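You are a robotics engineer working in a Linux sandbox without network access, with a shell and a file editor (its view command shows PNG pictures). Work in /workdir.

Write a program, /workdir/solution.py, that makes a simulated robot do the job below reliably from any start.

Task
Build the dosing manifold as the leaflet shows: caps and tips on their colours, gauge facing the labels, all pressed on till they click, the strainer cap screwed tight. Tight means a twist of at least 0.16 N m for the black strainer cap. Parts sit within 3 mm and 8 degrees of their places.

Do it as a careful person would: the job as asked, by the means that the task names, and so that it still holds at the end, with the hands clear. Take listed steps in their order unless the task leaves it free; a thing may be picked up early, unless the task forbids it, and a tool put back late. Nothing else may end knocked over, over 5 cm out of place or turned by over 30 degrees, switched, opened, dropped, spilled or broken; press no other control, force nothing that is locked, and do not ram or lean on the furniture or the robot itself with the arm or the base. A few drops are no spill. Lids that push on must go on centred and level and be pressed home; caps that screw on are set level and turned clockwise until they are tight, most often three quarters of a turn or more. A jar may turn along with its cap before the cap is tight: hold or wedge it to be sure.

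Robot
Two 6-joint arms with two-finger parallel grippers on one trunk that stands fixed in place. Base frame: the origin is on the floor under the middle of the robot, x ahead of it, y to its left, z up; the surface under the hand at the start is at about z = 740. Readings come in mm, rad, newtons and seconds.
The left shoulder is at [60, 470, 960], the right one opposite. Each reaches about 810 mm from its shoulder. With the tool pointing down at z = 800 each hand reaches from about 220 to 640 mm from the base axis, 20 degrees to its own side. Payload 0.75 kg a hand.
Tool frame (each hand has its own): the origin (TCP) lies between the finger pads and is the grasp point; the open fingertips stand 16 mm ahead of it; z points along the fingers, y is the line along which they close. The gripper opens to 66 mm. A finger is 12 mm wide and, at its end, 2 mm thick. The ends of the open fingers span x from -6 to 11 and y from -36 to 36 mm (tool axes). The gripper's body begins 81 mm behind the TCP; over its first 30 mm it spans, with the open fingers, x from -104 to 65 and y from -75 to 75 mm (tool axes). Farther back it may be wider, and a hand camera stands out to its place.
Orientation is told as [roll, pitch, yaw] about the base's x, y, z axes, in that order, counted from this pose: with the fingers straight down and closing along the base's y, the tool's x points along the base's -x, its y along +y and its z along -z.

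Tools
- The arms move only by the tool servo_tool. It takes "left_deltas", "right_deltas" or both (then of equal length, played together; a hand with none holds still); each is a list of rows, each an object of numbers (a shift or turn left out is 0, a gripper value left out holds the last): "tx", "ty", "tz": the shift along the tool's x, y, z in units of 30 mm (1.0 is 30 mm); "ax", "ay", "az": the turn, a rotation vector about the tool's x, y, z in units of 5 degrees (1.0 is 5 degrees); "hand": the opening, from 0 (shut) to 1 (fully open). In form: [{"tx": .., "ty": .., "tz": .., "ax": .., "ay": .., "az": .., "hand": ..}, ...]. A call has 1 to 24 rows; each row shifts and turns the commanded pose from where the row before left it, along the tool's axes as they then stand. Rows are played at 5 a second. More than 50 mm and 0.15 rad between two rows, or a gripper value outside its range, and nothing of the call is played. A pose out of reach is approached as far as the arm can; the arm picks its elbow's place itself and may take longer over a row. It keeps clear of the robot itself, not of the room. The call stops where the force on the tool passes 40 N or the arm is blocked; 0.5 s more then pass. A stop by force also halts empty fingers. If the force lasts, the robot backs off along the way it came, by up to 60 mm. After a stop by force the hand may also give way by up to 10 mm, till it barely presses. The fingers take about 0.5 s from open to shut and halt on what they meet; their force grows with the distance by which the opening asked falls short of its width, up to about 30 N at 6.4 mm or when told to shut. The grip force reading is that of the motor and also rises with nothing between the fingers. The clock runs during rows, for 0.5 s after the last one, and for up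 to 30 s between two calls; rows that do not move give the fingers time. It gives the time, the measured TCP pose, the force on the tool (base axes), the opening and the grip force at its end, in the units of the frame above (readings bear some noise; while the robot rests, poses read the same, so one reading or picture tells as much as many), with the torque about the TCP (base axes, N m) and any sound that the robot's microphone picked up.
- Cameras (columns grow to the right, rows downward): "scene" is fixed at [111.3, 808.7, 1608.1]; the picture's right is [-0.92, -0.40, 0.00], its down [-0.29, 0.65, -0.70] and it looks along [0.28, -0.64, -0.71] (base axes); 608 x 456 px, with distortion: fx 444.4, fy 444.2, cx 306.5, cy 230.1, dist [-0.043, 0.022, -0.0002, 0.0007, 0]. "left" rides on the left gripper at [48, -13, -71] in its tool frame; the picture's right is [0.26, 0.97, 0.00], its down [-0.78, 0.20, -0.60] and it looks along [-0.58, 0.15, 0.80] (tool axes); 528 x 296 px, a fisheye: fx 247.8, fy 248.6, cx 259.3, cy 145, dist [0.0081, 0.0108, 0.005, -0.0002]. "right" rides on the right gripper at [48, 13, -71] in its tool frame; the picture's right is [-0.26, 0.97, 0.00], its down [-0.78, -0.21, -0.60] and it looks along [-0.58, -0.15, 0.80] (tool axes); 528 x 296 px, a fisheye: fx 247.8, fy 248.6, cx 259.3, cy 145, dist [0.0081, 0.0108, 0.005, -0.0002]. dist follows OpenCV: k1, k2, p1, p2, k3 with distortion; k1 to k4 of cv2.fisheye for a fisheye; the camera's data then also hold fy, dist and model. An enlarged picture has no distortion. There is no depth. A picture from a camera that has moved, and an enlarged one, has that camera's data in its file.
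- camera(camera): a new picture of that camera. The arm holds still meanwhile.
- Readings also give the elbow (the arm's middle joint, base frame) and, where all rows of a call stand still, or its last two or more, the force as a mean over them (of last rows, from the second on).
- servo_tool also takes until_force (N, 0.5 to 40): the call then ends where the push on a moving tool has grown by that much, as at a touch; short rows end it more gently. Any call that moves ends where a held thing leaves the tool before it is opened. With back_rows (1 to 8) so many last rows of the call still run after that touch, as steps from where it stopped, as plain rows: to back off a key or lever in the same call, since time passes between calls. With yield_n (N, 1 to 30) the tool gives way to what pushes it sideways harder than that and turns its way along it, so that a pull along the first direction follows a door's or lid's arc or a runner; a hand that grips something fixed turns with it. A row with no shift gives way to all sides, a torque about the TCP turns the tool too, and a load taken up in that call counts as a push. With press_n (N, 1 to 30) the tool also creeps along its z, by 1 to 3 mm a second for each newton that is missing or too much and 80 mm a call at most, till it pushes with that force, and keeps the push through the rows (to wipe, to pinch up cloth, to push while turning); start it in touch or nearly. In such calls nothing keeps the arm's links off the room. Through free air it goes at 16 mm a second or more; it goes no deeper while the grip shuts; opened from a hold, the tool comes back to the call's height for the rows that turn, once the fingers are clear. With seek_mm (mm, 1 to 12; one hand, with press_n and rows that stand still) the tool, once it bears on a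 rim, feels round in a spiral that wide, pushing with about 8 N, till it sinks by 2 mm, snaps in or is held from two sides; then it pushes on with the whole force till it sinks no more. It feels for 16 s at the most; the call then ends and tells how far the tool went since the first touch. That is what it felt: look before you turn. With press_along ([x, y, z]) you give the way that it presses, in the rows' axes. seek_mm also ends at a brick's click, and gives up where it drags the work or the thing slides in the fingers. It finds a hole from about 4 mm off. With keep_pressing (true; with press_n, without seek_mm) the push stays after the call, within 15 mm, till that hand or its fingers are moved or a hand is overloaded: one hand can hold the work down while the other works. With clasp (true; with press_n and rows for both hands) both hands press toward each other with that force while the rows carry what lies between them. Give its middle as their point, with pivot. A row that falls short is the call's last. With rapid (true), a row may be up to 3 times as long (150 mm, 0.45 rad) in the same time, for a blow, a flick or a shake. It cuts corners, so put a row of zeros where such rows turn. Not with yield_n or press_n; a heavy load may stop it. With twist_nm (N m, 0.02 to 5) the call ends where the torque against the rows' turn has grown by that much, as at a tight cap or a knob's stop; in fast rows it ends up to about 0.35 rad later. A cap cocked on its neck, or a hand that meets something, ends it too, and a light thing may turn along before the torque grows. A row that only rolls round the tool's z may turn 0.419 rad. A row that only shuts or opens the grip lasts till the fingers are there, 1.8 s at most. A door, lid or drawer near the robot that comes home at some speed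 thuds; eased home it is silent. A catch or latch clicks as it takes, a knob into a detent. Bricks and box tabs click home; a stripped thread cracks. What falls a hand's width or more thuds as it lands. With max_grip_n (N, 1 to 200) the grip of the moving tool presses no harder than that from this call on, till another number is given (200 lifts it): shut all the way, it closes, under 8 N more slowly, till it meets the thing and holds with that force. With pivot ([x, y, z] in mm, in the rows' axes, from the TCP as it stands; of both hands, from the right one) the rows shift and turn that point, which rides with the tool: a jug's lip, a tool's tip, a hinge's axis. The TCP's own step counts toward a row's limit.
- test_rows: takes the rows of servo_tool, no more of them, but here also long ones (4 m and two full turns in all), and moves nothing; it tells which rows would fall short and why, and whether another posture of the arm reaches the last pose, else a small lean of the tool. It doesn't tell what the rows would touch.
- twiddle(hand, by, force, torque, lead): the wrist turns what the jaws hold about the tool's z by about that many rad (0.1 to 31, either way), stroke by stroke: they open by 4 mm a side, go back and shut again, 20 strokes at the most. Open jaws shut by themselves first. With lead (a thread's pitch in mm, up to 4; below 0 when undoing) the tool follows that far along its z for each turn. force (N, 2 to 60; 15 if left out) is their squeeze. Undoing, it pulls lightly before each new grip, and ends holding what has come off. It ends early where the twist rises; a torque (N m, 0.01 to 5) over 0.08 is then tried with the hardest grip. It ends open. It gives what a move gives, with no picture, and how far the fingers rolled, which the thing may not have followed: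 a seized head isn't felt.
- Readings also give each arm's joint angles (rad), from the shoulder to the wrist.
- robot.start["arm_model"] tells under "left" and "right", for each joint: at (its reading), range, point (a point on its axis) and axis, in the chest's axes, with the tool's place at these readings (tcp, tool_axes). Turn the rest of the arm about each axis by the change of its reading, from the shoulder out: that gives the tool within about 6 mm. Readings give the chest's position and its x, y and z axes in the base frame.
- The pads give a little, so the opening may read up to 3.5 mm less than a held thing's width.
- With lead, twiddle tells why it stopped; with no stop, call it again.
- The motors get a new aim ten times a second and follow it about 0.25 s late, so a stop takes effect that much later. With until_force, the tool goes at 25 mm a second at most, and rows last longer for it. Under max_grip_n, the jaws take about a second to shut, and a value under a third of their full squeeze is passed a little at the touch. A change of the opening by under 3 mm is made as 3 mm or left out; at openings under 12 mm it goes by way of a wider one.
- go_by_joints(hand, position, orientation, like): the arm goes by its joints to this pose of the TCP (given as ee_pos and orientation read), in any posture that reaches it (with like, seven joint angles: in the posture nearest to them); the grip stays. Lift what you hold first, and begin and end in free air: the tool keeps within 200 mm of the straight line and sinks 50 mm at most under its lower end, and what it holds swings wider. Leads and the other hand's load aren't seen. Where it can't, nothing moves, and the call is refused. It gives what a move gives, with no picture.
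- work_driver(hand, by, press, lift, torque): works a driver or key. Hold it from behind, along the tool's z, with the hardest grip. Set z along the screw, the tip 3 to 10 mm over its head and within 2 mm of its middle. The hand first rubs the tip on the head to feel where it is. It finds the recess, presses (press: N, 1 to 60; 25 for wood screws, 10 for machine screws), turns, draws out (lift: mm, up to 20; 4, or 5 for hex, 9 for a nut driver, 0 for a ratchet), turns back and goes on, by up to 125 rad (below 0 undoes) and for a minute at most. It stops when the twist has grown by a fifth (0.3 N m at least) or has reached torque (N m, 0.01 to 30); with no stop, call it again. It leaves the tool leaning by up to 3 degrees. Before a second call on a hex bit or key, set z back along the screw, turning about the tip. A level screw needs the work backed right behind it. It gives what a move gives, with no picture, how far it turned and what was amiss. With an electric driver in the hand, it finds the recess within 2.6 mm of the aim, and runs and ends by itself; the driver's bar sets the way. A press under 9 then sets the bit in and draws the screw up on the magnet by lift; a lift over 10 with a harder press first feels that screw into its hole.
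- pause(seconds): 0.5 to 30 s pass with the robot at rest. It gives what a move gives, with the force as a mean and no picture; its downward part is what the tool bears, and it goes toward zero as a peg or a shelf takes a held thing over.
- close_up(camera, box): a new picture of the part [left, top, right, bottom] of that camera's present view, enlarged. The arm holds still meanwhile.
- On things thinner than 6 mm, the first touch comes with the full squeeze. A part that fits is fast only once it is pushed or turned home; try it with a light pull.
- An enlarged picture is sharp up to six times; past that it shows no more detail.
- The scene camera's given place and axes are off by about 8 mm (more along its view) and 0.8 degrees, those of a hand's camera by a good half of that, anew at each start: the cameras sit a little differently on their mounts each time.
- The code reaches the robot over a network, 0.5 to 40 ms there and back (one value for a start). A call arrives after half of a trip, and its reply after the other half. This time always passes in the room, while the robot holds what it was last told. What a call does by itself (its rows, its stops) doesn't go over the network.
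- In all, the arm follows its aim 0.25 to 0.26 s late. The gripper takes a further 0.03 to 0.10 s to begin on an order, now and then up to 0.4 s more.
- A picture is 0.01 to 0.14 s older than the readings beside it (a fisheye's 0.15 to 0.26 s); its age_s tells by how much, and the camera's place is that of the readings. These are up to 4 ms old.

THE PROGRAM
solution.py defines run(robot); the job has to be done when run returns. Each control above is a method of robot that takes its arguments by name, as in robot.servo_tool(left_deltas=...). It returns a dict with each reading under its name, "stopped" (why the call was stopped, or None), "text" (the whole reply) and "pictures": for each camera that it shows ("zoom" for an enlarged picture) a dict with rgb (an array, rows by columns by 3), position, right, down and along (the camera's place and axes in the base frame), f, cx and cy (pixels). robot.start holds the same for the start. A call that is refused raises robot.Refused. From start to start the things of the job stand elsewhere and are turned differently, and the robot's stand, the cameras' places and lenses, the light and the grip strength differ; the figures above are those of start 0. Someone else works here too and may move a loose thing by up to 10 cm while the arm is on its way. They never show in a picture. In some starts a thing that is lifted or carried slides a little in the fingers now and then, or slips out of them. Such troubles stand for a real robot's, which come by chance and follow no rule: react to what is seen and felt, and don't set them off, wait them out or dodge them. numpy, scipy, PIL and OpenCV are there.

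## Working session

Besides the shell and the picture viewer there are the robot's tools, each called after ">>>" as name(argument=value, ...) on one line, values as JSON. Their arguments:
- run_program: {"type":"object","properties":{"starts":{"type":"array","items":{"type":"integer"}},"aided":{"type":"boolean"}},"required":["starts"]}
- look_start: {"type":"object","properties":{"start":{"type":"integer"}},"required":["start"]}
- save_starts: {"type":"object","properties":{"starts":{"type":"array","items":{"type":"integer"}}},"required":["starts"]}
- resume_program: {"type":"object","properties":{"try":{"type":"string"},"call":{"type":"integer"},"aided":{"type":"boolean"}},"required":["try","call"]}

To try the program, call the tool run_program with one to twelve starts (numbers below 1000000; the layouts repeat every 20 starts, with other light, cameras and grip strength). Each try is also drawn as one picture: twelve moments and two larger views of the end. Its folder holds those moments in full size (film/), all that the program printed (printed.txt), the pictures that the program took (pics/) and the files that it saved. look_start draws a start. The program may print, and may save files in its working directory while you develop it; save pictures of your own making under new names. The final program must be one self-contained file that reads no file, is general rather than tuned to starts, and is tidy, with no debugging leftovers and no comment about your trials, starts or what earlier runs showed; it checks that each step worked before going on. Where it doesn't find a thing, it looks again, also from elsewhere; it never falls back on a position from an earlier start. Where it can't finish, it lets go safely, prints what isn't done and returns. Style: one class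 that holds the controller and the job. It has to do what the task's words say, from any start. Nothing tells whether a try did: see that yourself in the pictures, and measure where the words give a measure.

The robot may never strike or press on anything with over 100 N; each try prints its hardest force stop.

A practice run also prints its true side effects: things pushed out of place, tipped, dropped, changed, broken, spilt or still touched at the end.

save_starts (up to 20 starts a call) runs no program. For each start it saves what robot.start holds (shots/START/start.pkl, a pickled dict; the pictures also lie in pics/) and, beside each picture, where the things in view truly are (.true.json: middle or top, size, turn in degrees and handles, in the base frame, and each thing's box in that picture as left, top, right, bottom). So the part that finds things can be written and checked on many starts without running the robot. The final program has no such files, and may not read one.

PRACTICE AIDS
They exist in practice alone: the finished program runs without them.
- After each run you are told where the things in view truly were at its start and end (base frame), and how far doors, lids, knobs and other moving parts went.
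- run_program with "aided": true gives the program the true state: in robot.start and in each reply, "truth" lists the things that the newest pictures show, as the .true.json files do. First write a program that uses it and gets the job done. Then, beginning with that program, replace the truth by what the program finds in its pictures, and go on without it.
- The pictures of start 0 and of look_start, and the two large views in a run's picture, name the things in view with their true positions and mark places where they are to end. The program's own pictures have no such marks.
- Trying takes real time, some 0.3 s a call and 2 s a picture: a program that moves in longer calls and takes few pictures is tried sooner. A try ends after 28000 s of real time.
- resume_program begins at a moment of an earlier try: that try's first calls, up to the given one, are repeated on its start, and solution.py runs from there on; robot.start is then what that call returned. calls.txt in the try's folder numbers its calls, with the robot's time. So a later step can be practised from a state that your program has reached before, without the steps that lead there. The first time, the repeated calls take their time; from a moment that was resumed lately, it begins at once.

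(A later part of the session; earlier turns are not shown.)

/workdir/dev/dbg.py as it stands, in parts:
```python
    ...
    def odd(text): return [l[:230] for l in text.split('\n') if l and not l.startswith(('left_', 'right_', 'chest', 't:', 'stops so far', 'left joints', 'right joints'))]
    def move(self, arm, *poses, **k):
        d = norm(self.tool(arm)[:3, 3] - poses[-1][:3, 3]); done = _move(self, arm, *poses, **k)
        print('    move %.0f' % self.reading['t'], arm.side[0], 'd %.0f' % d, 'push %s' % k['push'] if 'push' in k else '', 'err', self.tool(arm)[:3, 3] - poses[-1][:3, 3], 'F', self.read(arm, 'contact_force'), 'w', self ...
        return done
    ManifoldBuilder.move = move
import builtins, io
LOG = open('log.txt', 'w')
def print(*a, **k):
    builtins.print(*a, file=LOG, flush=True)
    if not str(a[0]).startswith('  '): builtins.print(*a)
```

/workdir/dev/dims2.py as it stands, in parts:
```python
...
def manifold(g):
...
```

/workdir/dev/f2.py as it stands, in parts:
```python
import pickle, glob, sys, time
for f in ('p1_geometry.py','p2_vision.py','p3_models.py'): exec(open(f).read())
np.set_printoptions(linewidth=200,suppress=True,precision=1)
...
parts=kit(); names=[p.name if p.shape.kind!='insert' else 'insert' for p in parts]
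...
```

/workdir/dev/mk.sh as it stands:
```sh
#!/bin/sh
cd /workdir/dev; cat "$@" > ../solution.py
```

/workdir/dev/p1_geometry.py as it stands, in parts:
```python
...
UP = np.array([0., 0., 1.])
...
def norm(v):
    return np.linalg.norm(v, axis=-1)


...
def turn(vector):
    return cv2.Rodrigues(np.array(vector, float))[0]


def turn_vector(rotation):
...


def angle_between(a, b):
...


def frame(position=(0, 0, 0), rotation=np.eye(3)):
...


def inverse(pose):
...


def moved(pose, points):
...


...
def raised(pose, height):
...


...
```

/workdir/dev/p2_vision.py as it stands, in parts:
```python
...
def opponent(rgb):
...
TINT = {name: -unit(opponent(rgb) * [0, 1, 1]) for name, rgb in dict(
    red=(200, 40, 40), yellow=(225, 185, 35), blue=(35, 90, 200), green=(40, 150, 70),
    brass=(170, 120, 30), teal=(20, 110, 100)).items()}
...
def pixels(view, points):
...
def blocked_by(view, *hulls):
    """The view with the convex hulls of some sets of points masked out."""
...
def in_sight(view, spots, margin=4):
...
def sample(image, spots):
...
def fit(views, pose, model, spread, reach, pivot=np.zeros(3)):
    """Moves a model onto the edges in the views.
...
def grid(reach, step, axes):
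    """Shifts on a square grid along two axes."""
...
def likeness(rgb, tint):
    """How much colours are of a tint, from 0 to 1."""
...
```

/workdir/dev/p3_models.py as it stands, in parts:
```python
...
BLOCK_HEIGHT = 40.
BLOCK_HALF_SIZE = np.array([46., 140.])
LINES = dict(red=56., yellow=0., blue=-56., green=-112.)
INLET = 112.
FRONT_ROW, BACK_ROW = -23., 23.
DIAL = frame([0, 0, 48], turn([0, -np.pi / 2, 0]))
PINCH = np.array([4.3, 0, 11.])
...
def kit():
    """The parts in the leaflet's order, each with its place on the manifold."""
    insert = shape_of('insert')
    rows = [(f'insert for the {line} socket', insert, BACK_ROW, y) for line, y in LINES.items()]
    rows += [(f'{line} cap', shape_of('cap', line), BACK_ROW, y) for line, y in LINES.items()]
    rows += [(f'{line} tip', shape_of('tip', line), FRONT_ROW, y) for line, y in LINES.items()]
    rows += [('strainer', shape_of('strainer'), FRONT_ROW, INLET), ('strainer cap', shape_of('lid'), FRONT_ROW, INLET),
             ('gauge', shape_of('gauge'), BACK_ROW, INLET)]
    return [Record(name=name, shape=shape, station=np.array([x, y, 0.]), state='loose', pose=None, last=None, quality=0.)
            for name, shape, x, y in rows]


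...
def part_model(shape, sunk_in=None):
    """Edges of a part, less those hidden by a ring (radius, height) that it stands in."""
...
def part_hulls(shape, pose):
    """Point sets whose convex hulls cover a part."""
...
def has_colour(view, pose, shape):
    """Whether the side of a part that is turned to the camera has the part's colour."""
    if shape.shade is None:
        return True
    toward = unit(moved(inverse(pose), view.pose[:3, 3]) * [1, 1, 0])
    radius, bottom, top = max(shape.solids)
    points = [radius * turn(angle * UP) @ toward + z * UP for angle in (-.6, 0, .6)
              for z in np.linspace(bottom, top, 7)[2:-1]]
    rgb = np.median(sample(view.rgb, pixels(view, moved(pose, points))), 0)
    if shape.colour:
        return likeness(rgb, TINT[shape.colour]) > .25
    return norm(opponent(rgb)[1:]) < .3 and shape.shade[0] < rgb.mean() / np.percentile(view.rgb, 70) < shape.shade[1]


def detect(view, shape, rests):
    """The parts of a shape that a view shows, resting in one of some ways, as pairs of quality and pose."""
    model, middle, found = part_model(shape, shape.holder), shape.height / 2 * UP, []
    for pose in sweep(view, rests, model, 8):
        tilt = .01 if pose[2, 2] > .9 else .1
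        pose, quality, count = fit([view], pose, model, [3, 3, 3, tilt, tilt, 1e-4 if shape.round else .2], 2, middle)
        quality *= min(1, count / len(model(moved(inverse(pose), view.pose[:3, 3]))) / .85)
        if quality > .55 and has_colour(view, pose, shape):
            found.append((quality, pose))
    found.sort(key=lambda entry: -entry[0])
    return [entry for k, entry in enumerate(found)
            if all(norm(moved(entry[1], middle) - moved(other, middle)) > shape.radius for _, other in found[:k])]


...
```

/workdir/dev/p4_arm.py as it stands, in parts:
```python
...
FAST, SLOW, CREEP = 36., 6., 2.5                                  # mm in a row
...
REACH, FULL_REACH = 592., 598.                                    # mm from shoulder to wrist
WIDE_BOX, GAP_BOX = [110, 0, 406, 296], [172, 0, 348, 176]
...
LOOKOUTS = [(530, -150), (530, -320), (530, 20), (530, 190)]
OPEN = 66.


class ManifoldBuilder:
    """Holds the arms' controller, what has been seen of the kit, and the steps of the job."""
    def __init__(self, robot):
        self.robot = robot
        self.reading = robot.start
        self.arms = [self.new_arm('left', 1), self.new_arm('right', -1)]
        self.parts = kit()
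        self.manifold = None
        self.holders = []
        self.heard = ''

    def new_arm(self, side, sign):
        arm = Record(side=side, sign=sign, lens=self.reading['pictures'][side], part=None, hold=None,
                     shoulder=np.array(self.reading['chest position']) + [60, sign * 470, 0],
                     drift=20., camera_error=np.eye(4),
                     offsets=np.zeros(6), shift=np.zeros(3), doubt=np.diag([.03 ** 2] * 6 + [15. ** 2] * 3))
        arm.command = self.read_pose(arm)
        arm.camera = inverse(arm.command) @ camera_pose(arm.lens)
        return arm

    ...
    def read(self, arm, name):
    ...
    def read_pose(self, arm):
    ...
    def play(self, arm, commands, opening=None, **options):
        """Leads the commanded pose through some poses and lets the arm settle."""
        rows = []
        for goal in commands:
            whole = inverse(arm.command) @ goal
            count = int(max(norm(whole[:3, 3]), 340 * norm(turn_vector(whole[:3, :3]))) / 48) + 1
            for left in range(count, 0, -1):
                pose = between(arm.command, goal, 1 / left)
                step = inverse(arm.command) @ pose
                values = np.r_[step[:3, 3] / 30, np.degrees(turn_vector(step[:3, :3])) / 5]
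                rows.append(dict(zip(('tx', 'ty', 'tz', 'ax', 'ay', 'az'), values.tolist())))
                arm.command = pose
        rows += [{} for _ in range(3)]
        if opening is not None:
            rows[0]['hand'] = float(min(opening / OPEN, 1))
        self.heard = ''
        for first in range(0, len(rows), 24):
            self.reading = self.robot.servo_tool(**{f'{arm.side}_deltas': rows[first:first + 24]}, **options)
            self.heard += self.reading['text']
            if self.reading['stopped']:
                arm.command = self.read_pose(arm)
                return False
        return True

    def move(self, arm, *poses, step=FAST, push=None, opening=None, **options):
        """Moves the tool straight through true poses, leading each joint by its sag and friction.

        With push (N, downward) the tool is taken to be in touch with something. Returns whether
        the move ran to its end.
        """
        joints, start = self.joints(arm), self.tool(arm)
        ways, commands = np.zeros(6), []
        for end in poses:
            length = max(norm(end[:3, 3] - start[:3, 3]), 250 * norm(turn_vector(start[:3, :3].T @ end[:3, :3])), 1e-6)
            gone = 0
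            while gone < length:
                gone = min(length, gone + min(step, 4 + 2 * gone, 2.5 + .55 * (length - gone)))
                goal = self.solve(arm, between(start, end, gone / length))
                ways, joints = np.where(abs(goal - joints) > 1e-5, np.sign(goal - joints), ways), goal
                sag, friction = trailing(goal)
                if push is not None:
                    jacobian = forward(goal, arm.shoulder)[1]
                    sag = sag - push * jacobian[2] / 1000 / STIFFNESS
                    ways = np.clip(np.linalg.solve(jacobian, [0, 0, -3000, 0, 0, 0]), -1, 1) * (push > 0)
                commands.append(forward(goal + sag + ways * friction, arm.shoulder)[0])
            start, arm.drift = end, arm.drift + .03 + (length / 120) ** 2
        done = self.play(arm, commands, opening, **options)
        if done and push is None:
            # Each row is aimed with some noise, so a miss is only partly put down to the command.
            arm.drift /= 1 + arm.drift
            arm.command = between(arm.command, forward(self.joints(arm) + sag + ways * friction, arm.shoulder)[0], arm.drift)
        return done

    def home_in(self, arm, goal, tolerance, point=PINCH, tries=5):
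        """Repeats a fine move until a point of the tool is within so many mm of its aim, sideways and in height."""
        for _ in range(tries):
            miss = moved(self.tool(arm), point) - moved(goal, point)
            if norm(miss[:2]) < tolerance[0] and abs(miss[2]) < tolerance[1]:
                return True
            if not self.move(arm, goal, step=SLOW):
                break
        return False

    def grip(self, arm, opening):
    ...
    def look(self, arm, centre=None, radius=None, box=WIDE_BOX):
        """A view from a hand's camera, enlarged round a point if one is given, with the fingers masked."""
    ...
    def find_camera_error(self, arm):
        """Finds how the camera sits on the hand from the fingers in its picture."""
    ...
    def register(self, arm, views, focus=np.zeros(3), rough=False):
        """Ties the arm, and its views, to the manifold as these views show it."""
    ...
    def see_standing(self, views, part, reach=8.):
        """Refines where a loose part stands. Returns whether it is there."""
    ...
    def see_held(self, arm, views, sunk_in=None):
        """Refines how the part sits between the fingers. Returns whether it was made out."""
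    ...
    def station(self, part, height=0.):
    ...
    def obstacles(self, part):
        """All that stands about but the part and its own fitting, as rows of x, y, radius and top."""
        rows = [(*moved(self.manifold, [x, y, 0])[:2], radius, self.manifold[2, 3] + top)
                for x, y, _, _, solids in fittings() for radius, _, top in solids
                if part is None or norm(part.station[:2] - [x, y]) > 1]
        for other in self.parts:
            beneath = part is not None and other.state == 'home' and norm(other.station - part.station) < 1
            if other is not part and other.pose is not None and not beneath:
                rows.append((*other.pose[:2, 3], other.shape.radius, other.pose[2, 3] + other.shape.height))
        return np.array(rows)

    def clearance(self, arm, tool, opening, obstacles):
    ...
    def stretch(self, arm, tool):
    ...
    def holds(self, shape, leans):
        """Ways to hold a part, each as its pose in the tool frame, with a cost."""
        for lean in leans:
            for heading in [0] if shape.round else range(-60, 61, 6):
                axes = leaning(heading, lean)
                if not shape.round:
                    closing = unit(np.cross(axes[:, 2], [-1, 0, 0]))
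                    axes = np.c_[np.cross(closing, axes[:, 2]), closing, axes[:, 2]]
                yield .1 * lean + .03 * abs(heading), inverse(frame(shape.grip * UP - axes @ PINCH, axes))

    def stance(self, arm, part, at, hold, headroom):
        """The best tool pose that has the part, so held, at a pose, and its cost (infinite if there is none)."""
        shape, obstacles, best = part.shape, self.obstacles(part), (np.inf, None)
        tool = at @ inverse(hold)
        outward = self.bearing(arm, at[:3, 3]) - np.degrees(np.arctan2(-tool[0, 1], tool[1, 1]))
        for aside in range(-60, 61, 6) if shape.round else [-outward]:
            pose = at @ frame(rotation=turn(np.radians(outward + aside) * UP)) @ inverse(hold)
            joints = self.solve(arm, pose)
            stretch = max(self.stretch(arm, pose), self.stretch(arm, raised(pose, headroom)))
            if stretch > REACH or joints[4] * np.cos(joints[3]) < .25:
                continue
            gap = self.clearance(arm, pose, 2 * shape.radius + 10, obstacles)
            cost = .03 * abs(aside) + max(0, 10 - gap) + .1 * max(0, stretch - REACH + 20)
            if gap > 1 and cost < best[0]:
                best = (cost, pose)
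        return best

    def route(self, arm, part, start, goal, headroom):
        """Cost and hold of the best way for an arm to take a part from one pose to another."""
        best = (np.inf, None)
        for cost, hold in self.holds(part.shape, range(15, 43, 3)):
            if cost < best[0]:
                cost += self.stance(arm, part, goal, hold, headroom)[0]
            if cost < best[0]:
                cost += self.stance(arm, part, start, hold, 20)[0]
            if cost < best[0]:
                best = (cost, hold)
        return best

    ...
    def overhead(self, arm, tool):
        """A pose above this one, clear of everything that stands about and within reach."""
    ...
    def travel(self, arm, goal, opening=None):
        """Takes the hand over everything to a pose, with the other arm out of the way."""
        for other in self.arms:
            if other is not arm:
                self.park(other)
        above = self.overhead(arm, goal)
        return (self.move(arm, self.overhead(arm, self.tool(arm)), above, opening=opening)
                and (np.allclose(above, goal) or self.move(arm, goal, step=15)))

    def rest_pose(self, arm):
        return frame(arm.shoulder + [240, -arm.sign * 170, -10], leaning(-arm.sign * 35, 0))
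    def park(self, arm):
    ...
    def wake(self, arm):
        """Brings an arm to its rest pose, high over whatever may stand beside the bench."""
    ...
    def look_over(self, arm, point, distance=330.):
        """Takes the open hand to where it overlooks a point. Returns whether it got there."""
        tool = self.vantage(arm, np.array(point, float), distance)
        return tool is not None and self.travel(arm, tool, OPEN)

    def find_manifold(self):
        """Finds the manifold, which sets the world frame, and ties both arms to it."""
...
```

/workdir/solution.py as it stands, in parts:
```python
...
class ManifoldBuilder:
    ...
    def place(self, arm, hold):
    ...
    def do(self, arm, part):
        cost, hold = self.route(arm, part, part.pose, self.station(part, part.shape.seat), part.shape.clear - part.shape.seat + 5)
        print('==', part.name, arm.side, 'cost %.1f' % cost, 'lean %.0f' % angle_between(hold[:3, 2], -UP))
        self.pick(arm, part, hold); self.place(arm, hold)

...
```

```bash
cd /workdir/dev; cp p4_arm.py p4_arm_old.py; python - <<'E'
import re
s=open('p3_models.py').read()
s=s.replace('''def detect(view, shape, rests):''','''def distinct(found, shape):
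    """Pairs of quality and pose, best first, without those that repeat a better one."""
    found, middle = sorted(found, key=lambda entry: -entry[0]), shape.height / 2 * UP
    return [entry for k, entry in enumerate(found)
            if all(norm(moved(entry[1], middle) - moved(other, middle)) > 1.6 * shape.radius for _, other in found[:k])]


def detect(view, shape, rests):''')
s=s.replace('''        if quality > .55 and has_colour(view, pose, shape):
            found.append((quality, pose))
    found.sort(key=lambda entry: -entry[0])
    return [entry for k, entry in enumerate(found)
            if all(norm(moved(entry[1], middle) - moved(other, middle)) > shape.radius for _, other in found[:k])]
''','''        if quality > .6 and has_colour(view, pose, shape):
            found.append((quality, pose))
    return found
''')
s=s.replace('''    rgb = np.median(sample(view.rgb, pixels(view, moved(pose, points))), 0)
    if shape.colour:
        return likeness(rgb, TINT[shape.colour]) > .25
    return''','''    if shape.colour:
        points += [.6 * shape.solids[-1][0] * turn(angle * UP) @ toward + shape.height * UP for angle in range(6)]
    rgb = sample(view.rgb, pixels(view, moved(pose, points)))
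    if shape.colour:
        return np.percentile(likeness(rgb, TINT[shape.colour]), 75) > .3
    rgb = np.median(rgb, 0)
    return''')
s=s.replace('''"""Whether the side of a part that is turned to the camera has the part's colour."""''','''"""Whether what the camera sees of a part has the part's colour."""''')
s=s.replace('''    return [Record(name=name, shape=shape, station=np.array([x, y, 0.]), state='loose', pose=None, last=None, quality=0.)
            for name, shape, x, y in rows]''','''    return [Record(name=name, shape=shape, station=np.array([x, y, 0.]), state='loose', pose=None, last=None,
                   quality=0., holder=shape.holder) for name, shape, x, y in rows]''')
s=s.replace('''INLET = 112.
''','''INLET = 112.
INLET_NUT = (0, 152, 16, -8)
''')
open('p3_models.py','w').write(s)

s=open('p4_arm.py').read()
s=s.replace('''        self.holders = []
''','''        self.holders = []
        self.spots = []
''')
s=s.replace("part=None, hold=None,\n","part=None, hold=None, site=None,\n")
s=s.replace('''            if self.reading['stopped']:
                arm.command = self.read_pose(arm)
                return False
        return True
''','''            if self.reading['stopped']:
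                arm.command = self.read_pose(arm)
            if arm.part and self.read(arm, 'width') < .5 * arm.part.shape.radius:
                raise RuntimeError('it slipped out of the fingers')
            if self.reading['stopped']:
                return False
        return True
''')
s=s.replace('''        With push (N, downward) the tool is taken to be in touch with something. Returns whether
        the move ran to its end.
''','''        With push (N, downward) the tool is taken to be in touch with something; 0 relaxes it.
''')
s=s.replace('''        done = self.play(arm, commands, opening, **options)
        if done and push is None:
''','''        done = self.play(arm, commands, opening, **options)
        if push is None:
            if not done:
                raise RuntimeError(f'the {arm.side} arm was stopped: {self.reading["stopped"]}')
''')
s=s.replace('''arm.shoulder)[0], arm.drift)
        return done
''','''arm.shoulder)[0], arm.drift)
''')
s=s.replace('''                return True
            if not self.move(arm, goal, step=SLOW):
                break
        return False
''','''                return
            self.move(arm, goal, step=SLOW)
''')
s=s.replace('''                if part is None or norm(part.station[:2] - [x, y]) > 1]
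''','''                if part is None or norm(part.station[:2] - [x, y]) > 1]
        rows += self.holders + [(*moved(self.manifold, [*INLET_NUT[:2], 0])[:2], INLET_NUT[2], self.manifold[2, 3] + INLET_NUT[3])]
''')
s=s.replace('''        return (self.move(arm, self.overhead(arm, self.tool(arm)), above, opening=opening)
                and (np.allclose(above, goal) or self.move(arm, goal, step=15)))
''','''        self.move(arm, self.overhead(arm, self.tool(arm)), above, opening=opening)
        if not np.allclose(above, goal):
            self.move(arm, goal, step=15)
''')
s=s.replace('''        return tool is not None and self.travel(arm, tool, OPEN)
''','''        if tool is not None:
            self.travel(arm, tool, OPEN)
        return tool is not None
''')
s=s.replace('''        for lean in leans:
            for heading''','''        for lean in leans:
            for heading''')
s=s.replace('''    def route(self, arm, part, start, goal, headroom):
        """Cost and hold of the best way for an arm to take a part from one pose to another."""
        best = (np.inf, None)
        for cost, hold in self.holds(part.shape, range(15, 43, 3)):
''','''    def route(self, arm, part, start, goal, headroom, leans=range(15, 40, 3)):
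        """Cost and hold of the best way for an arm to take a part from one pose to another."""
        best = (np.inf, None)
        for cost, hold in self.holds(part.shape, leans):
''')
open('p4_arm.py','w').write(s)
E
cat > p5_job.py <<'E'

    # ------------------------------------------------------------ keeping track of the loose parts

    def floor(self):
        return self.manifold[2, 3] - BLOCK_HEIGHT

    def loose(self):
        return [part for part in self.parts if part.state == 'loose']

    def rests(self, shape):
        return [frame(self.floor() * UP, turn(spin * UP)) for spin in np.radians([0] if shape.round else range(0, 360, 30))]

    def take_stock(self, view, parts):
        """Notes where a view shows these loose parts. Alike parts are dealt out in the order of their places."""
        corners = [[x, y, z] for x in (-1, 1) for y in (-1, 1) for z in (-BLOCK_HEIGHT, 10)]
        hulls = [hull for part in self.parts if part.state in ('set', 'home') for hull in part_hulls(part.shape, part.pose)]
        view = blocked_by(view, moved(self.manifold, corners * np.r_[BLOCK_HALF_SIZE, 1]), *hulls)
        for shape in {id(part.shape): part.shape for part in parts}.values():
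            alike = [part for part in self.loose() if part.shape is shape]
            others = [part for part in self.parts if part.shape is not shape and part.pose is not None]
            found = [(quality, pose) for quality, pose in detect(view, shape, self.rests(shape))
                     if all(other.quality < quality or norm(other.pose[:2, 3] - pose[:2, 3]) > other.shape.radius
                            for other in others)]
            found += [(part.quality * (.8 if in_sight(view, pixels(view, part.pose[:3, 3])) else 1), part.pose)
                      for part in alike if part.pose is not None]
            found = sorted(distinct(found, shape)[:len(alike)], key=lambda entry: -entry[1][:3, 3] @ self.manifold[:3, 1])
            for part, (quality, pose) in zip(alike, found + [(0., None)] * len(alike)):
                part.quality, part.pose = quality, pose

    def survey(self, point, parts):
        """Looks over a point of the bench for some loose parts. Returns the wide view, or None."""
        point = np.r_[point[:2], self.floor()]
        for arm in sorted(self.arms, key=lambda arm: norm(point - arm.shoulder)):
            if self.look_over(arm, point):
                views = [self.look(arm), self.look(arm, box=GAP_BOX)]
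                self.register(arm, views)
                self.take_stock(views[1], parts)
                return views[0]
        return None

    def locate(self, part):
        """Searches for a part whose place is not known: where it was last, then all over the bench."""
        near = [] if part.last is None else list(part.last[:2] + [[0, 0], [0, 90], [0, -90], [-90, 0], [70, 0]])
        for point in near + LOOKOUTS + [(x, y) for x in (420, 590) for y in range(-400, 301, 140)]:
            if part.pose is None:
                self.survey(np.array(point, float), [other for other in self.loose() if other is part or other.pose is None])
        if part.pose is None:
            raise LookupError('it was not found')

    def find_spots(self):
        """Finds bare, even spots within reach of both arms, on which a part can change hands."""
        middle = np.array([*MIDWAY, self.floor()])
        view = self.survey(middle, [])
        patch = grid(30, 2, np.eye(2, 3))
        for spot in middle + grid(80, 20, np.eye(2, 3)):
            spots = pixels(view, spot + patch).reshape(31, 31, 2)
            logs = cv2.GaussianBlur(opponent(sample(view.rgb, spots)), (0, 0), 1)
            roughness = max(norm(np.diff(logs, axis=axis)).max() for axis in (0, 1))
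            if in_sight(view, spots).all() and roughness < .06:
                self.spots.append(frame(spot, self.manifold[:3, :3]))

    def free_spot(self, part):
        """The bare spot nearest the manifold that nothing stands close to."""
        obstacles = self.obstacles(part)
        spots = [spot for spot in self.spots if (norm(obstacles[:, :2] - spot[:2, 3]) - obstacles[:, 2]).min() > 60]
        if not spots:
            raise LookupError('there is no free spot to set it down')
        return min(spots, key=lambda spot: norm(spot[:2, 3] - MIDWAY))

    def plan(self, part):
        """The arm, the hold and the site of a part's next move: onto the manifold, else to a spot between the arms."""
        shape = part.shape
        leans = range(0, 10, 3) if shape.kind == 'lid' else range(15, 40, 3)
        routes = [(*self.route(arm, part, part.pose, self.station(part, shape.seat), shape.clear - shape.seat + 5, leans), arm)
                  for arm in self.arms]
        cost, hold, arm = min(routes, key=lambda route: route[0])
        if cost < 9:
            return arm, hold, self.station(part)
        spot = self.free_spot(part)
        routes = [(*self.route(arm, part, part.pose, spot, 20, range(9, 52, 3)), arm) for arm in self.arms]
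        cost, hold, arm = min(routes, key=lambda route: route[0])
        if hold is None:
            raise LookupError('no hand can get at it')
        return arm, hold, spot

    # ------------------------------------------------------------ taking up and setting down

    def look_at(self, arm, shape, pose, margin=0.):
        return self.look(arm, moved(pose, shape.height / 2 * UP), .6 * shape.height + 12 + margin)

    def pick(self, arm, part, hold):
        """Takes a standing part up. Returns False, with nothing touched, if things don't stand as planned."""
        shape, planned = part.shape, part.pose
        opening = 2 * shape.radius + 14
        goal = self.stance(arm, part, planned, hold, 20)[1]
        self.travel(arm, goal @ frame(-60 * UP), opening)
        self.take_stock(self.look(arm), [other for other in self.loose() if other.pose is None
                                         or norm(other.pose[:3, 3] - planned[:3, 3]) < 170])
        if norm(part.pose[:3, 3] - planned[:3, 3]) > 15 or self.clearance(arm, goal, opening - 4, self.obstacles(part)) < 0:
            return False
        grasp, part.pose = inverse(planned) @ goal, planned
        for back in (60, 18, 0, 0, 0):
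            if back == 18:
                self.move(arm, part.pose @ grasp @ frame(-back * UP), step=SLOW)
            elif back == 0:
                self.home_in(arm, part.pose @ grasp, (1, .8))
            if not self.see_standing([self.look_at(arm, shape, part.pose, back / 5)], part, 5 + back / 8):
                part.last, part.pose = part.pose[:3, 3], None
                self.move(arm, self.tool(arm) @ frame((back - 61) * UP), step=SLOW)
                return False
            if back == 0 and abs(moved(part.pose @ grasp, PINCH) - moved(self.tool(arm), PINCH)).max() < 1.2:
                break
        arm.part, arm.hold, part.state = part, inverse(self.tool(arm)) @ part.pose, 'held'
        if part.holder:
            self.holders.append((*part.pose[:2, 3], part.holder[0], part.pose[2, 3] + part.holder[1]))
        part.holder = part.pose = None
        self.grip(arm, 0)
        self.move(arm, raised(self.tool(arm), 25), step=SLOW)
        self.check_hold(arm, self.look_at(arm, shape, self.tool(arm) @ arm.hold))
        return True

    def check_hold(self, arm, view):
        if not self.see_held(arm, [view]):
            raise RuntimeError('it was not made out between the fingers')

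    def foot(self, arm):
        """Where the held part's foot is, in the frame of its site."""
        return (inverse(arm.site) @ self.tool(arm) @ arm.hold)[:3, 3]

    def aim(self, arm, height):
        """The tool pose that has the held part upright over its site, with its foot at a height."""
        at = raised(arm.site, height)
        now, then = self.tool(arm), at @ inverse(arm.hold)
        spin = np.arctan2(now[1, 1], now[0, 1]) - np.arctan2(then[1, 1], then[0, 1]) if arm.part.shape.round else 0
        return at @ frame(rotation=turn(spin * UP)) @ inverse(arm.hold)

    def carry(self, arm, site, lowest, highest):
        """Brings the held part over a site, in a stance that serves from one height down to another."""
        arm.site = site
        tool = self.stance(arm, arm.part, raised(site, lowest), arm.hold, highest - lowest, slack=True)[1]
        if tool is None:
            raise RuntimeError('the hand cannot get there with it so held')
        self.travel(arm, raised(tool, highest - lowest + 2) @ frame(-18 * UP))

    def lower(self, arm, by, push):
        """Aims the held part lower, straight over its site. Returns how far it sank."""
        height = self.foot(arm)[2]
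        self.move(arm, self.aim(arm, height - by), step=CREEP, push=push)
        return height - self.foot(arm)[2]

    def let_go(self, arm, state):
        part, arm.part = arm.part, None
        self.move(arm, self.tool(arm), step=SLOW, push=0)
        part.state, part.pose, part.quality = state, self.tool(arm) @ arm.hold, 1.
        self.grip(arm, 2 * part.shape.radius + 10)
        self.move(arm, raised(self.tool(arm), 12), step=SLOW)

    def put_down(self, arm, spot):
        """Stands the held part on a bare spot, feeling for the surface."""
        part = arm.part
        self.carry(arm, spot, -10, 10)
        self.check_hold(arm, self.look_at(arm, part.shape, self.tool(arm) @ arm.hold))
        self.move(arm, self.aim(arm, 4), step=SLOW)
        for _ in range(10):
            if self.lower(arm, 4, .5) < 1:
                break
        self.let_go(arm, 'loose')
        if not self.see_standing([self.look_at(arm, part.shape, part.pose)], part):
            part.last, part.pose = part.pose[:3, 3], None

    # ------------------------------------------------------------ mounting

    def sight(self, arm, free=True):
        """Looks at the held part over its place. While it hangs free, its hold is checked too."""
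        part = arm.part
        low, high = arm.site[:3, 3], moved(self.tool(arm) @ arm.hold, part.shape.height * UP)
        close, wide = self.look(arm, (low + high) / 2, .45 * norm(high - low) + 14), self.look(arm)
        if free:
            self.check_hold(arm, close)
        if not self.register(arm, [wide, close], part.station + 10 * UP):
            raise RuntimeError('the manifold was not made out')

    def enter(self, arm):
        """Lowers the held part until it is past the rim of its fitting."""
        shape = arm.part.shape
        for _ in range(4):
            self.move(arm, self.aim(arm, shape.clear + 3), step=SLOW)
            for _ in range(3):
                self.sight(arm)
                if norm(self.foot(arm)[:2]) < .8:
                    break
                self.home_in(arm, self.aim(arm, shape.clear + 3), (.5, 1.5), arm.hold[:3, 3], 3)
            self.move(arm, self.aim(arm, shape.inside + 2), step=CREEP, push=.5)
            for push in (2, 4, 6, 8):
                self.lower(arm, 3, push)
                if self.foot(arm)[2] < shape.inside:
                    return
            self.sight(arm, False)
            self.move(arm, raised(self.tool(arm), 5), step=CREEP)
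        raise RuntimeError('it did not go onto its fitting')

    def press(self, arm):
        """Presses ever harder until the click. Returns whether it came."""
        for push in range(4, 35, 3):
            for _ in range(6):
                if 'snap' in self.heard:
                    return True
                if self.lower(arm, 3, push) < 1.2 or self.foot(arm)[2] < arm.part.shape.seat - 3:
                    break
        return 'snap' in self.heard

    def sink(self, arm):
        """Lowers the held part until it rests."""
        for _ in range(8):
            if self.lower(arm, 4, 3) < 1:
                return True
        return False

    def screw(self, arm):
        self.sink(arm)
        return False

    def inspect(self, arm, part):
        """Whether a part that was let go is seen to sit at its place."""
        shape = part.shape
        views = [self.look(arm), self.look_at(arm, shape, part.pose, 4)]
        self.register(arm, views, part.station)
        model = part_model(shape, (12.5, shape.clear - shape.seat + 1) if shape.male else None)
        pose, quality, _ = fit(views[1:], part.pose, model, [3, 3, 3, .05, .05, 1e-4 if shape.round else .1], 1.2, shape.grip * UP)
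        miss = inverse(self.station(part, shape.seat)) @ pose
        part.pose = pose
        print(' FINAL', part.name, '%.2f' % quality, miss[:3, 3], np.degrees(turn_vector(miss[:3, :3])))
        return quality > .4 and norm(miss[:3, 3]) < 2.5

    def fit_on(self, arm):
        part, shape = arm.part, arm.part.shape
        self.carry(arm, self.station(part), shape.seat, shape.clear + 5)
        self.sight(arm)
        self.move(arm, self.aim(arm, shape.clear + 8), step=SLOW)
        self.enter(arm)
        done = dict(strainer=self.sink, lid=self.screw).get(shape.kind, self.press)(arm)
        print(' seated', done, self.foot(arm))
        self.let_go(arm, 'set')
        self.inspect(arm, part)
        part.state = 'home'

    def recover(self):
        """Leaves both hands empty and clear after a setback."""
        for arm in self.arms:
            part = arm.part
            if part and self.read(arm, 'width') < .5 * part.shape.radius:
                arm.part, part.state, part.last = None, 'loose', self.tool(arm)[:3, 3]
            elif part:
                self.put_down(arm, self.free_spot(part))

    def mount(self, part):
        for _ in range(8):
            try:
                self.recover()
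                self.locate(part)
                arm, hold, site = self.plan(part)
                print('==', part.name, arm.side, 'lean %.0f' % angle_between(hold[:3, 2], -UP), part.pose[:3, 3], site[:3, 3], 't %.0f' % self.reading['t'])
                if not self.pick(arm, part, hold):
                    continue
                if site[2, 3] < self.manifold[2, 3] - 1:
                    self.put_down(arm, site)
                else:
                    self.fit_on(arm)
                    return
            except RuntimeError as setback:
                print(f'Setback with the {part.name}: {setback}.')

    def prepare(self):
        for arm in self.arms:
            self.wake(arm)
            self.find_camera_error(arm)
        if not self.find_manifold():
            raise LookupError('the manifold was not found')
        for point in LOOKOUTS:
            self.survey(np.array(point, float), self.loose())
        self.find_spots()
E
python - <<'E'
s=open('/workdir/dev/p4_arm.py').read()
s=s.replace("OPEN = 66.\n","MIDWAY = (350., 0.)\nOPEN = 66.\n")
s=s.replace("def stance(self, arm, part, at, hold, headroom):","def stance(self, arm, part, at, hold, headroom, slack=False):")
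s=s.replace("if stretch > REACH or joints","if stretch > (FULL_REACH if slack or shape.kind == 'lid' else REACH) + 3 * slack or joints")
s=s.replace("if gap > 1 and cost","if gap > 1 - slack and cost")
open('/workdir/dev/p4_arm.py','w').write(s)
E
cat > x6.py <<'E'
def run(robot):
    b = ManifoldBuilder(robot); b.prepare()
    N = frame([490, -65, 790]) @ inverse(b.manifold)
    print('found', [(p.name[:9], None if p.pose is None else np.rint(moved(N, p.pose[:3, 3])).astype(int).tolist(), round(float(p.quality), 2)) for p in b.parts if p.pose is None or p.quality < .65], len(b.spots), b.free_spot(b.parts[0])[:3, 3])
    for part in b.parts:
        try: b.mount(part)
        except LookupError as e: print(part.name, e)
    for arm in b.arms: b.park(arm)
E
python - <<'E'
s=open('/workdir/dev/dbg.py').read()
s=s.replace("done = _move(self, arm, *poses, **k)\n        print(","\n        try: _move(self, arm, *poses, **k)\n        finally: print(").replace("; \n","\n").replace("        return done\n","")
s=s.replace("odd(self.heard) or '')","odd(self.heard) or '', ('foot', self.foot(arm)) [1] if arm.part and arm.site is not None and norm(self.foot(arm)[:2]) < 20 else '')")
s=s.replace("import builtins","""    _sight = ManifoldBuilder.sight
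    def sight(self, arm, *a):
        _sight(self, arm, *a); local = inverse(arm.site) @ self.tool(arm) @ arm.hold
        print('   SIGHT foot', local[:3, 3], 'tilt', np.degrees(local[:2, 2]), 'grip at', moved(inverse(arm.hold), PINCH), 'lean %.1f' % angle_between(arm.hold[:3, 2], -UP), 'stretch %.0f' % self.stretch(arm, self.tool(arm)))
    ManifoldBuilder.sight = sight
import builtins""")
open('/workdir/dev/dbg.py','w').write(s)
E
./mk.sh p1_geometry.py p2_vision.py p3_models.py p4_arm.py p5_job.py dbg.py x6.py; cd /tmp; python -c "exec(open('/workdir/solution.py').read())"; cat /workdir/dev/dbg.py | sed -n 16,30p
```

```text
        return r
    _move = ManifoldBuilder.move
    def odd(text): return [l[:230] for l in text.split('\n') if l and not l.startswith(('left_', 'right_', 'chest', 't:', 'stops so far', 'left joints', 'right joints'))]
    def move(self, arm, *poses, **k):
        d = norm(self.tool(arm)[:3, 3] - poses[-1][:3, 3])
        try: _move(self, arm, *poses, **k)
        finally: print('    move %.0f' % self.reading['t'], arm.side[0], 'd %.0f' % d, 'push %s' % k['push'] if 'push' in k else '', 'err', self.tool(arm)[:3, 3] - poses[-1][:3, 3], 'F', self.read(arm, 'contact_force'), 'w', self.read(arm, 'width'), odd(self.heard) or '', ('foot', self.foot(arm)) [1] if arm.part and arm.site is not None and norm(self.foot(arm)[:2]) < 20 else '')
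    ManifoldBuilder.move = move
    _sight = ManifoldBuilder.sight
    def sight(self, arm, *a):
        _sight(self, arm, *a); local = inverse(arm.site) @ self.tool(arm) @ arm.hold
        print('   SIGHT foot', local[:3, 3], 'tilt', np.degrees(local[:2, 2]), 'grip at', moved(inverse(arm.hold), PINCH), 'lean %.1f' % angle_between(arm.hold[:3, 2], -UP), 'stretch %.0f' % self.stretch(arm, self.tool(arm)))
    ManifoldBuilder.sight = sight
import builtins, io
LOG = open('log.txt', 'w')
```

>>> run_program(starts=[0])

```text
start 0: the program ran to its end; ended at 1205 s after 789 calls; force stops 2, the hardest at 40 N; side effects: none; picture: runs/022_start0/film.png
truly, at the start (base frame, mm): white venturi insert middle [615.0, 205.0, 766.0], turned -90.0 degrees; white venturi insert middle [615.0, 140.0, 766.0], turned -90.0 degrees; white venturi insert middle [615.0, -270.0, 766.0], turned -90.0 degrees; white venturi insert middle [615.0, -335.0, 766.0], turned -90.0 degrees; steel mesh strainer middle [625.0, 60.0, 766.0], turned -90.0 degrees; red valve cap middle [450.0, -275.0, 770.0], turned -90.0 degrees; red metering tip middle [525.0, 220.0, 763.0], turned -90.0 degrees; yellow valve cap middle [450.0, 145.0, 770.0], turned -90.0 degrees; yellow metering tip middle [525.0, -350.0, 763.0], turned -90.0 degrees; blue valve cap middle [450.0, -350.0, 770.0], turned -90.0 degrees; blue metering tip middle [525.0, 150.0, 763.0], turned -90.0 degrees; green valve cap middle [450.0, 220.0, 770.0], turned -90.0 degrees; green metering tip middle [525.0, -280.0, 763.0], turned -90.0 degrees; black strainer cap middle [625.0, -65.0, 769.0], turned -90.0 degrees; pressure gauge middle [625.0, -185.0, 784.0], turned -90.0 degrees; orange towel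 middle [542.0, -520.0, 763.0], its own corners [[518.0, -564.0, 743.0], [651.0, -635.0, 751.0], [655.0, -569.0, 765.0], [405.0, -508.0, 743.0]], 26% lying open
truly, at the end (base frame, mm): white venturi insert middle [512.0, -8.0, 810.0], turned -112.0 degrees; white venturi insert middle [512.0, -64.0, 809.0], turned -127.0 degrees; steel mesh strainer middle [467.0, 47.0, 806.0], turned -101.0 degrees; red valve cap middle [512.0, -9.0, 811.0], turned -58.0 degrees; red metering tip middle [466.0, -9.0, 807.0], turned -107.0 degrees; yellow valve cap middle [512.0, -65.0, 811.0], turned -125.0 degrees; blue valve cap middle [512.0, -121.0, 811.0], turned -69.0 degrees; blue metering tip middle [466.0, -121.0, 807.0], turned -81.0 degrees; green valve cap middle [512.0, -177.0, 811.0], turned -141.0 degrees; green metering tip middle [466.0, -177.0, 807.0], turned -76.0 degrees; black strainer cap middle [466.0, 48.0, 815.0], turned -72.0 degrees; pressure gauge middle [512.0, 47.0, 828.0], turned -91.0 degrees; teal work t-shirt middle [561.0, 394.0, 786.0], its own corners (two of the hem, then the upper outer ends) [[604.0, 492.0, 742.0], [585.0, 460.0, 741.0], [521.0, 490.0, 770.0], [536.0, 490.0, 744.0]], the middle of its top edge [539.0, 335.0, 819.0], 12% lying open; manifold block middle [489.0, -62.0, 780.0], turned -90.0 degrees; orange towel middle [542.0, -520.0, 763.0], its own corners [[518.0, -564.0, 743.0], [651.0, -635.0, 751.0], [655.0, -569.0, 765.0], [405.0, -508.0, 743.0]], 26% lying open; dosing manifold kit board middle [540.0, -65.0, 751.0], turned -90.0 degrees
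.1 790.7] t 142
 seated False [0.7 1.4 2.0]
 FINAL insert for the yellow socket 0.97 [0.2 1.0 0.8] [  1.4  -3.2 -31.4]
== insert for the blue socket right lean 15 [ 608.6 -276.0  749.2] [ 507.6 -126.1  790.7] t 222
 seated False [ 0.4 -0.6 -1.2]
 FINAL insert for the blue socket 0.81 [ 0.4 -0.2  0.4] [ 0.3 -3.2 20.6]
== insert for the green socket right lean 15 [ 607.5 -339.9  749.9] [ 506.9 -182.1  790.7] t 306
 seated False [ 0.3 -0.1 -2.4]
 FINAL insert for the green socket 0.80 [0.7 0.5 0.1] [ 0.5 -3.5 23.8]
== red cap right lean 21 [ 443.6 -278.8  745.8] [509.0 -14.1 790.7] t 384
 seated True [ 0.6  0.3 -0.6]
 FINAL red cap 0.79 [ 0.5  0.1 -0.1] [-0.3  0.2 32.1]
== yellow cap left lean 9 [449.0 140.2 747.4] [350.0   0.0 750.7] t 439
== yellow cap right lean 15 [351.2  -0.6 741.5] [508.3 -70.1 790.7] t 493
 seated True [ 0.8  0.3 -0.5]
 FINAL yellow cap 0.88 [ 0.2  0.1 -0.1] [ -0.5   0.5 -34.6]
== blue cap right lean 15 [ 442.4 -355.3  749.6] [ 507.6 -126.1  790.7] t 542
 seated True [ 0.9  0.1 -0.7]
 FINAL blue cap 0.84 [ 0.3  0.1 -0.1] [-0.1  0.5 20.9]
== green cap left lean 9 [449.8 215.9 747.5] [350.0   0.0 750.7] t 633
== green cap right lean 15 [350.9   1.2 741.4] [ 506.9 -182.1  790.7] t 680
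 seated True [ 0.8 -0.0 -0.8]
 FINAL green cap 0.77 [ 0.3  0.1 -0.2] [ -0.4   0.5 -51.6]
== red tip left lean 18 [520.0 214.1 747.9] [463.0 -13.5 790.7] t 738
 seated True [-0.1  0.0  4.0]
 FINAL red tip 0.68 [-1.7  1.5  1.6] [  1.5   1.2 -14.7]
== yellow tip right lean 15 [ 518.6 -355.1  748.6] [462.3 -69.5 790.7] t 791
 seated True [-0.3  0.0  4.1]
 FINAL yellow tip 0.83 [-0.0 -0.1  0.3] [ 0.1 -0.1 26.0]
== blue tip left lean 39 [517.2 143.9 748.3] [ 461.6 -125.5  790.7] t 844
 seated True [-0.2  0.3  4.4]
 FINAL blue tip 0.67 [-0.2  0.4  0.3] [0.9 0.0 9.7]
== green tip right lean 15 [ 520.1 -285.9  748.6] [ 460.9 -181.5  790.7] t 897
 seated True [-0.0 -0.3  4.5]
 FINAL green tip 0.71 [ 0.0 -0.0  0.6] [ 0.1  0.1 14.8]
== strainer left lean 36 [621.3  51.4 747.1] [463.7  42.5 790.7] t 953
 seated True [ 1.2 -1.1  0.0]
 FINAL strainer 0.96 [ 1.0 -0.7 -0.3] [-0.1 -0.0 -9.0]
== strainer cap right lean 30 [621.6 -72.1 749.4] [350.0   0.0 750.7] t 1018
== strainer cap left lean 9 [350.1   1.5 740.5] [463.7  42.5 790.7] t 1087
 seated False [0.1 0.2 6.1]
 FINAL strainer cap 0.59 [-0.5  0.2  5.9] [ 0.2  0.6 17.5]
== gauge right lean 30 [ 620.8 -191.9  748.0] [509.7  41.9 790.7] t 1134
 seated True [0.6 0.2 4.0]
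 FINAL gauge 0.83 [ 0.7 -0.6 -0.1] [-0.5 -0.3 -0.8]
```

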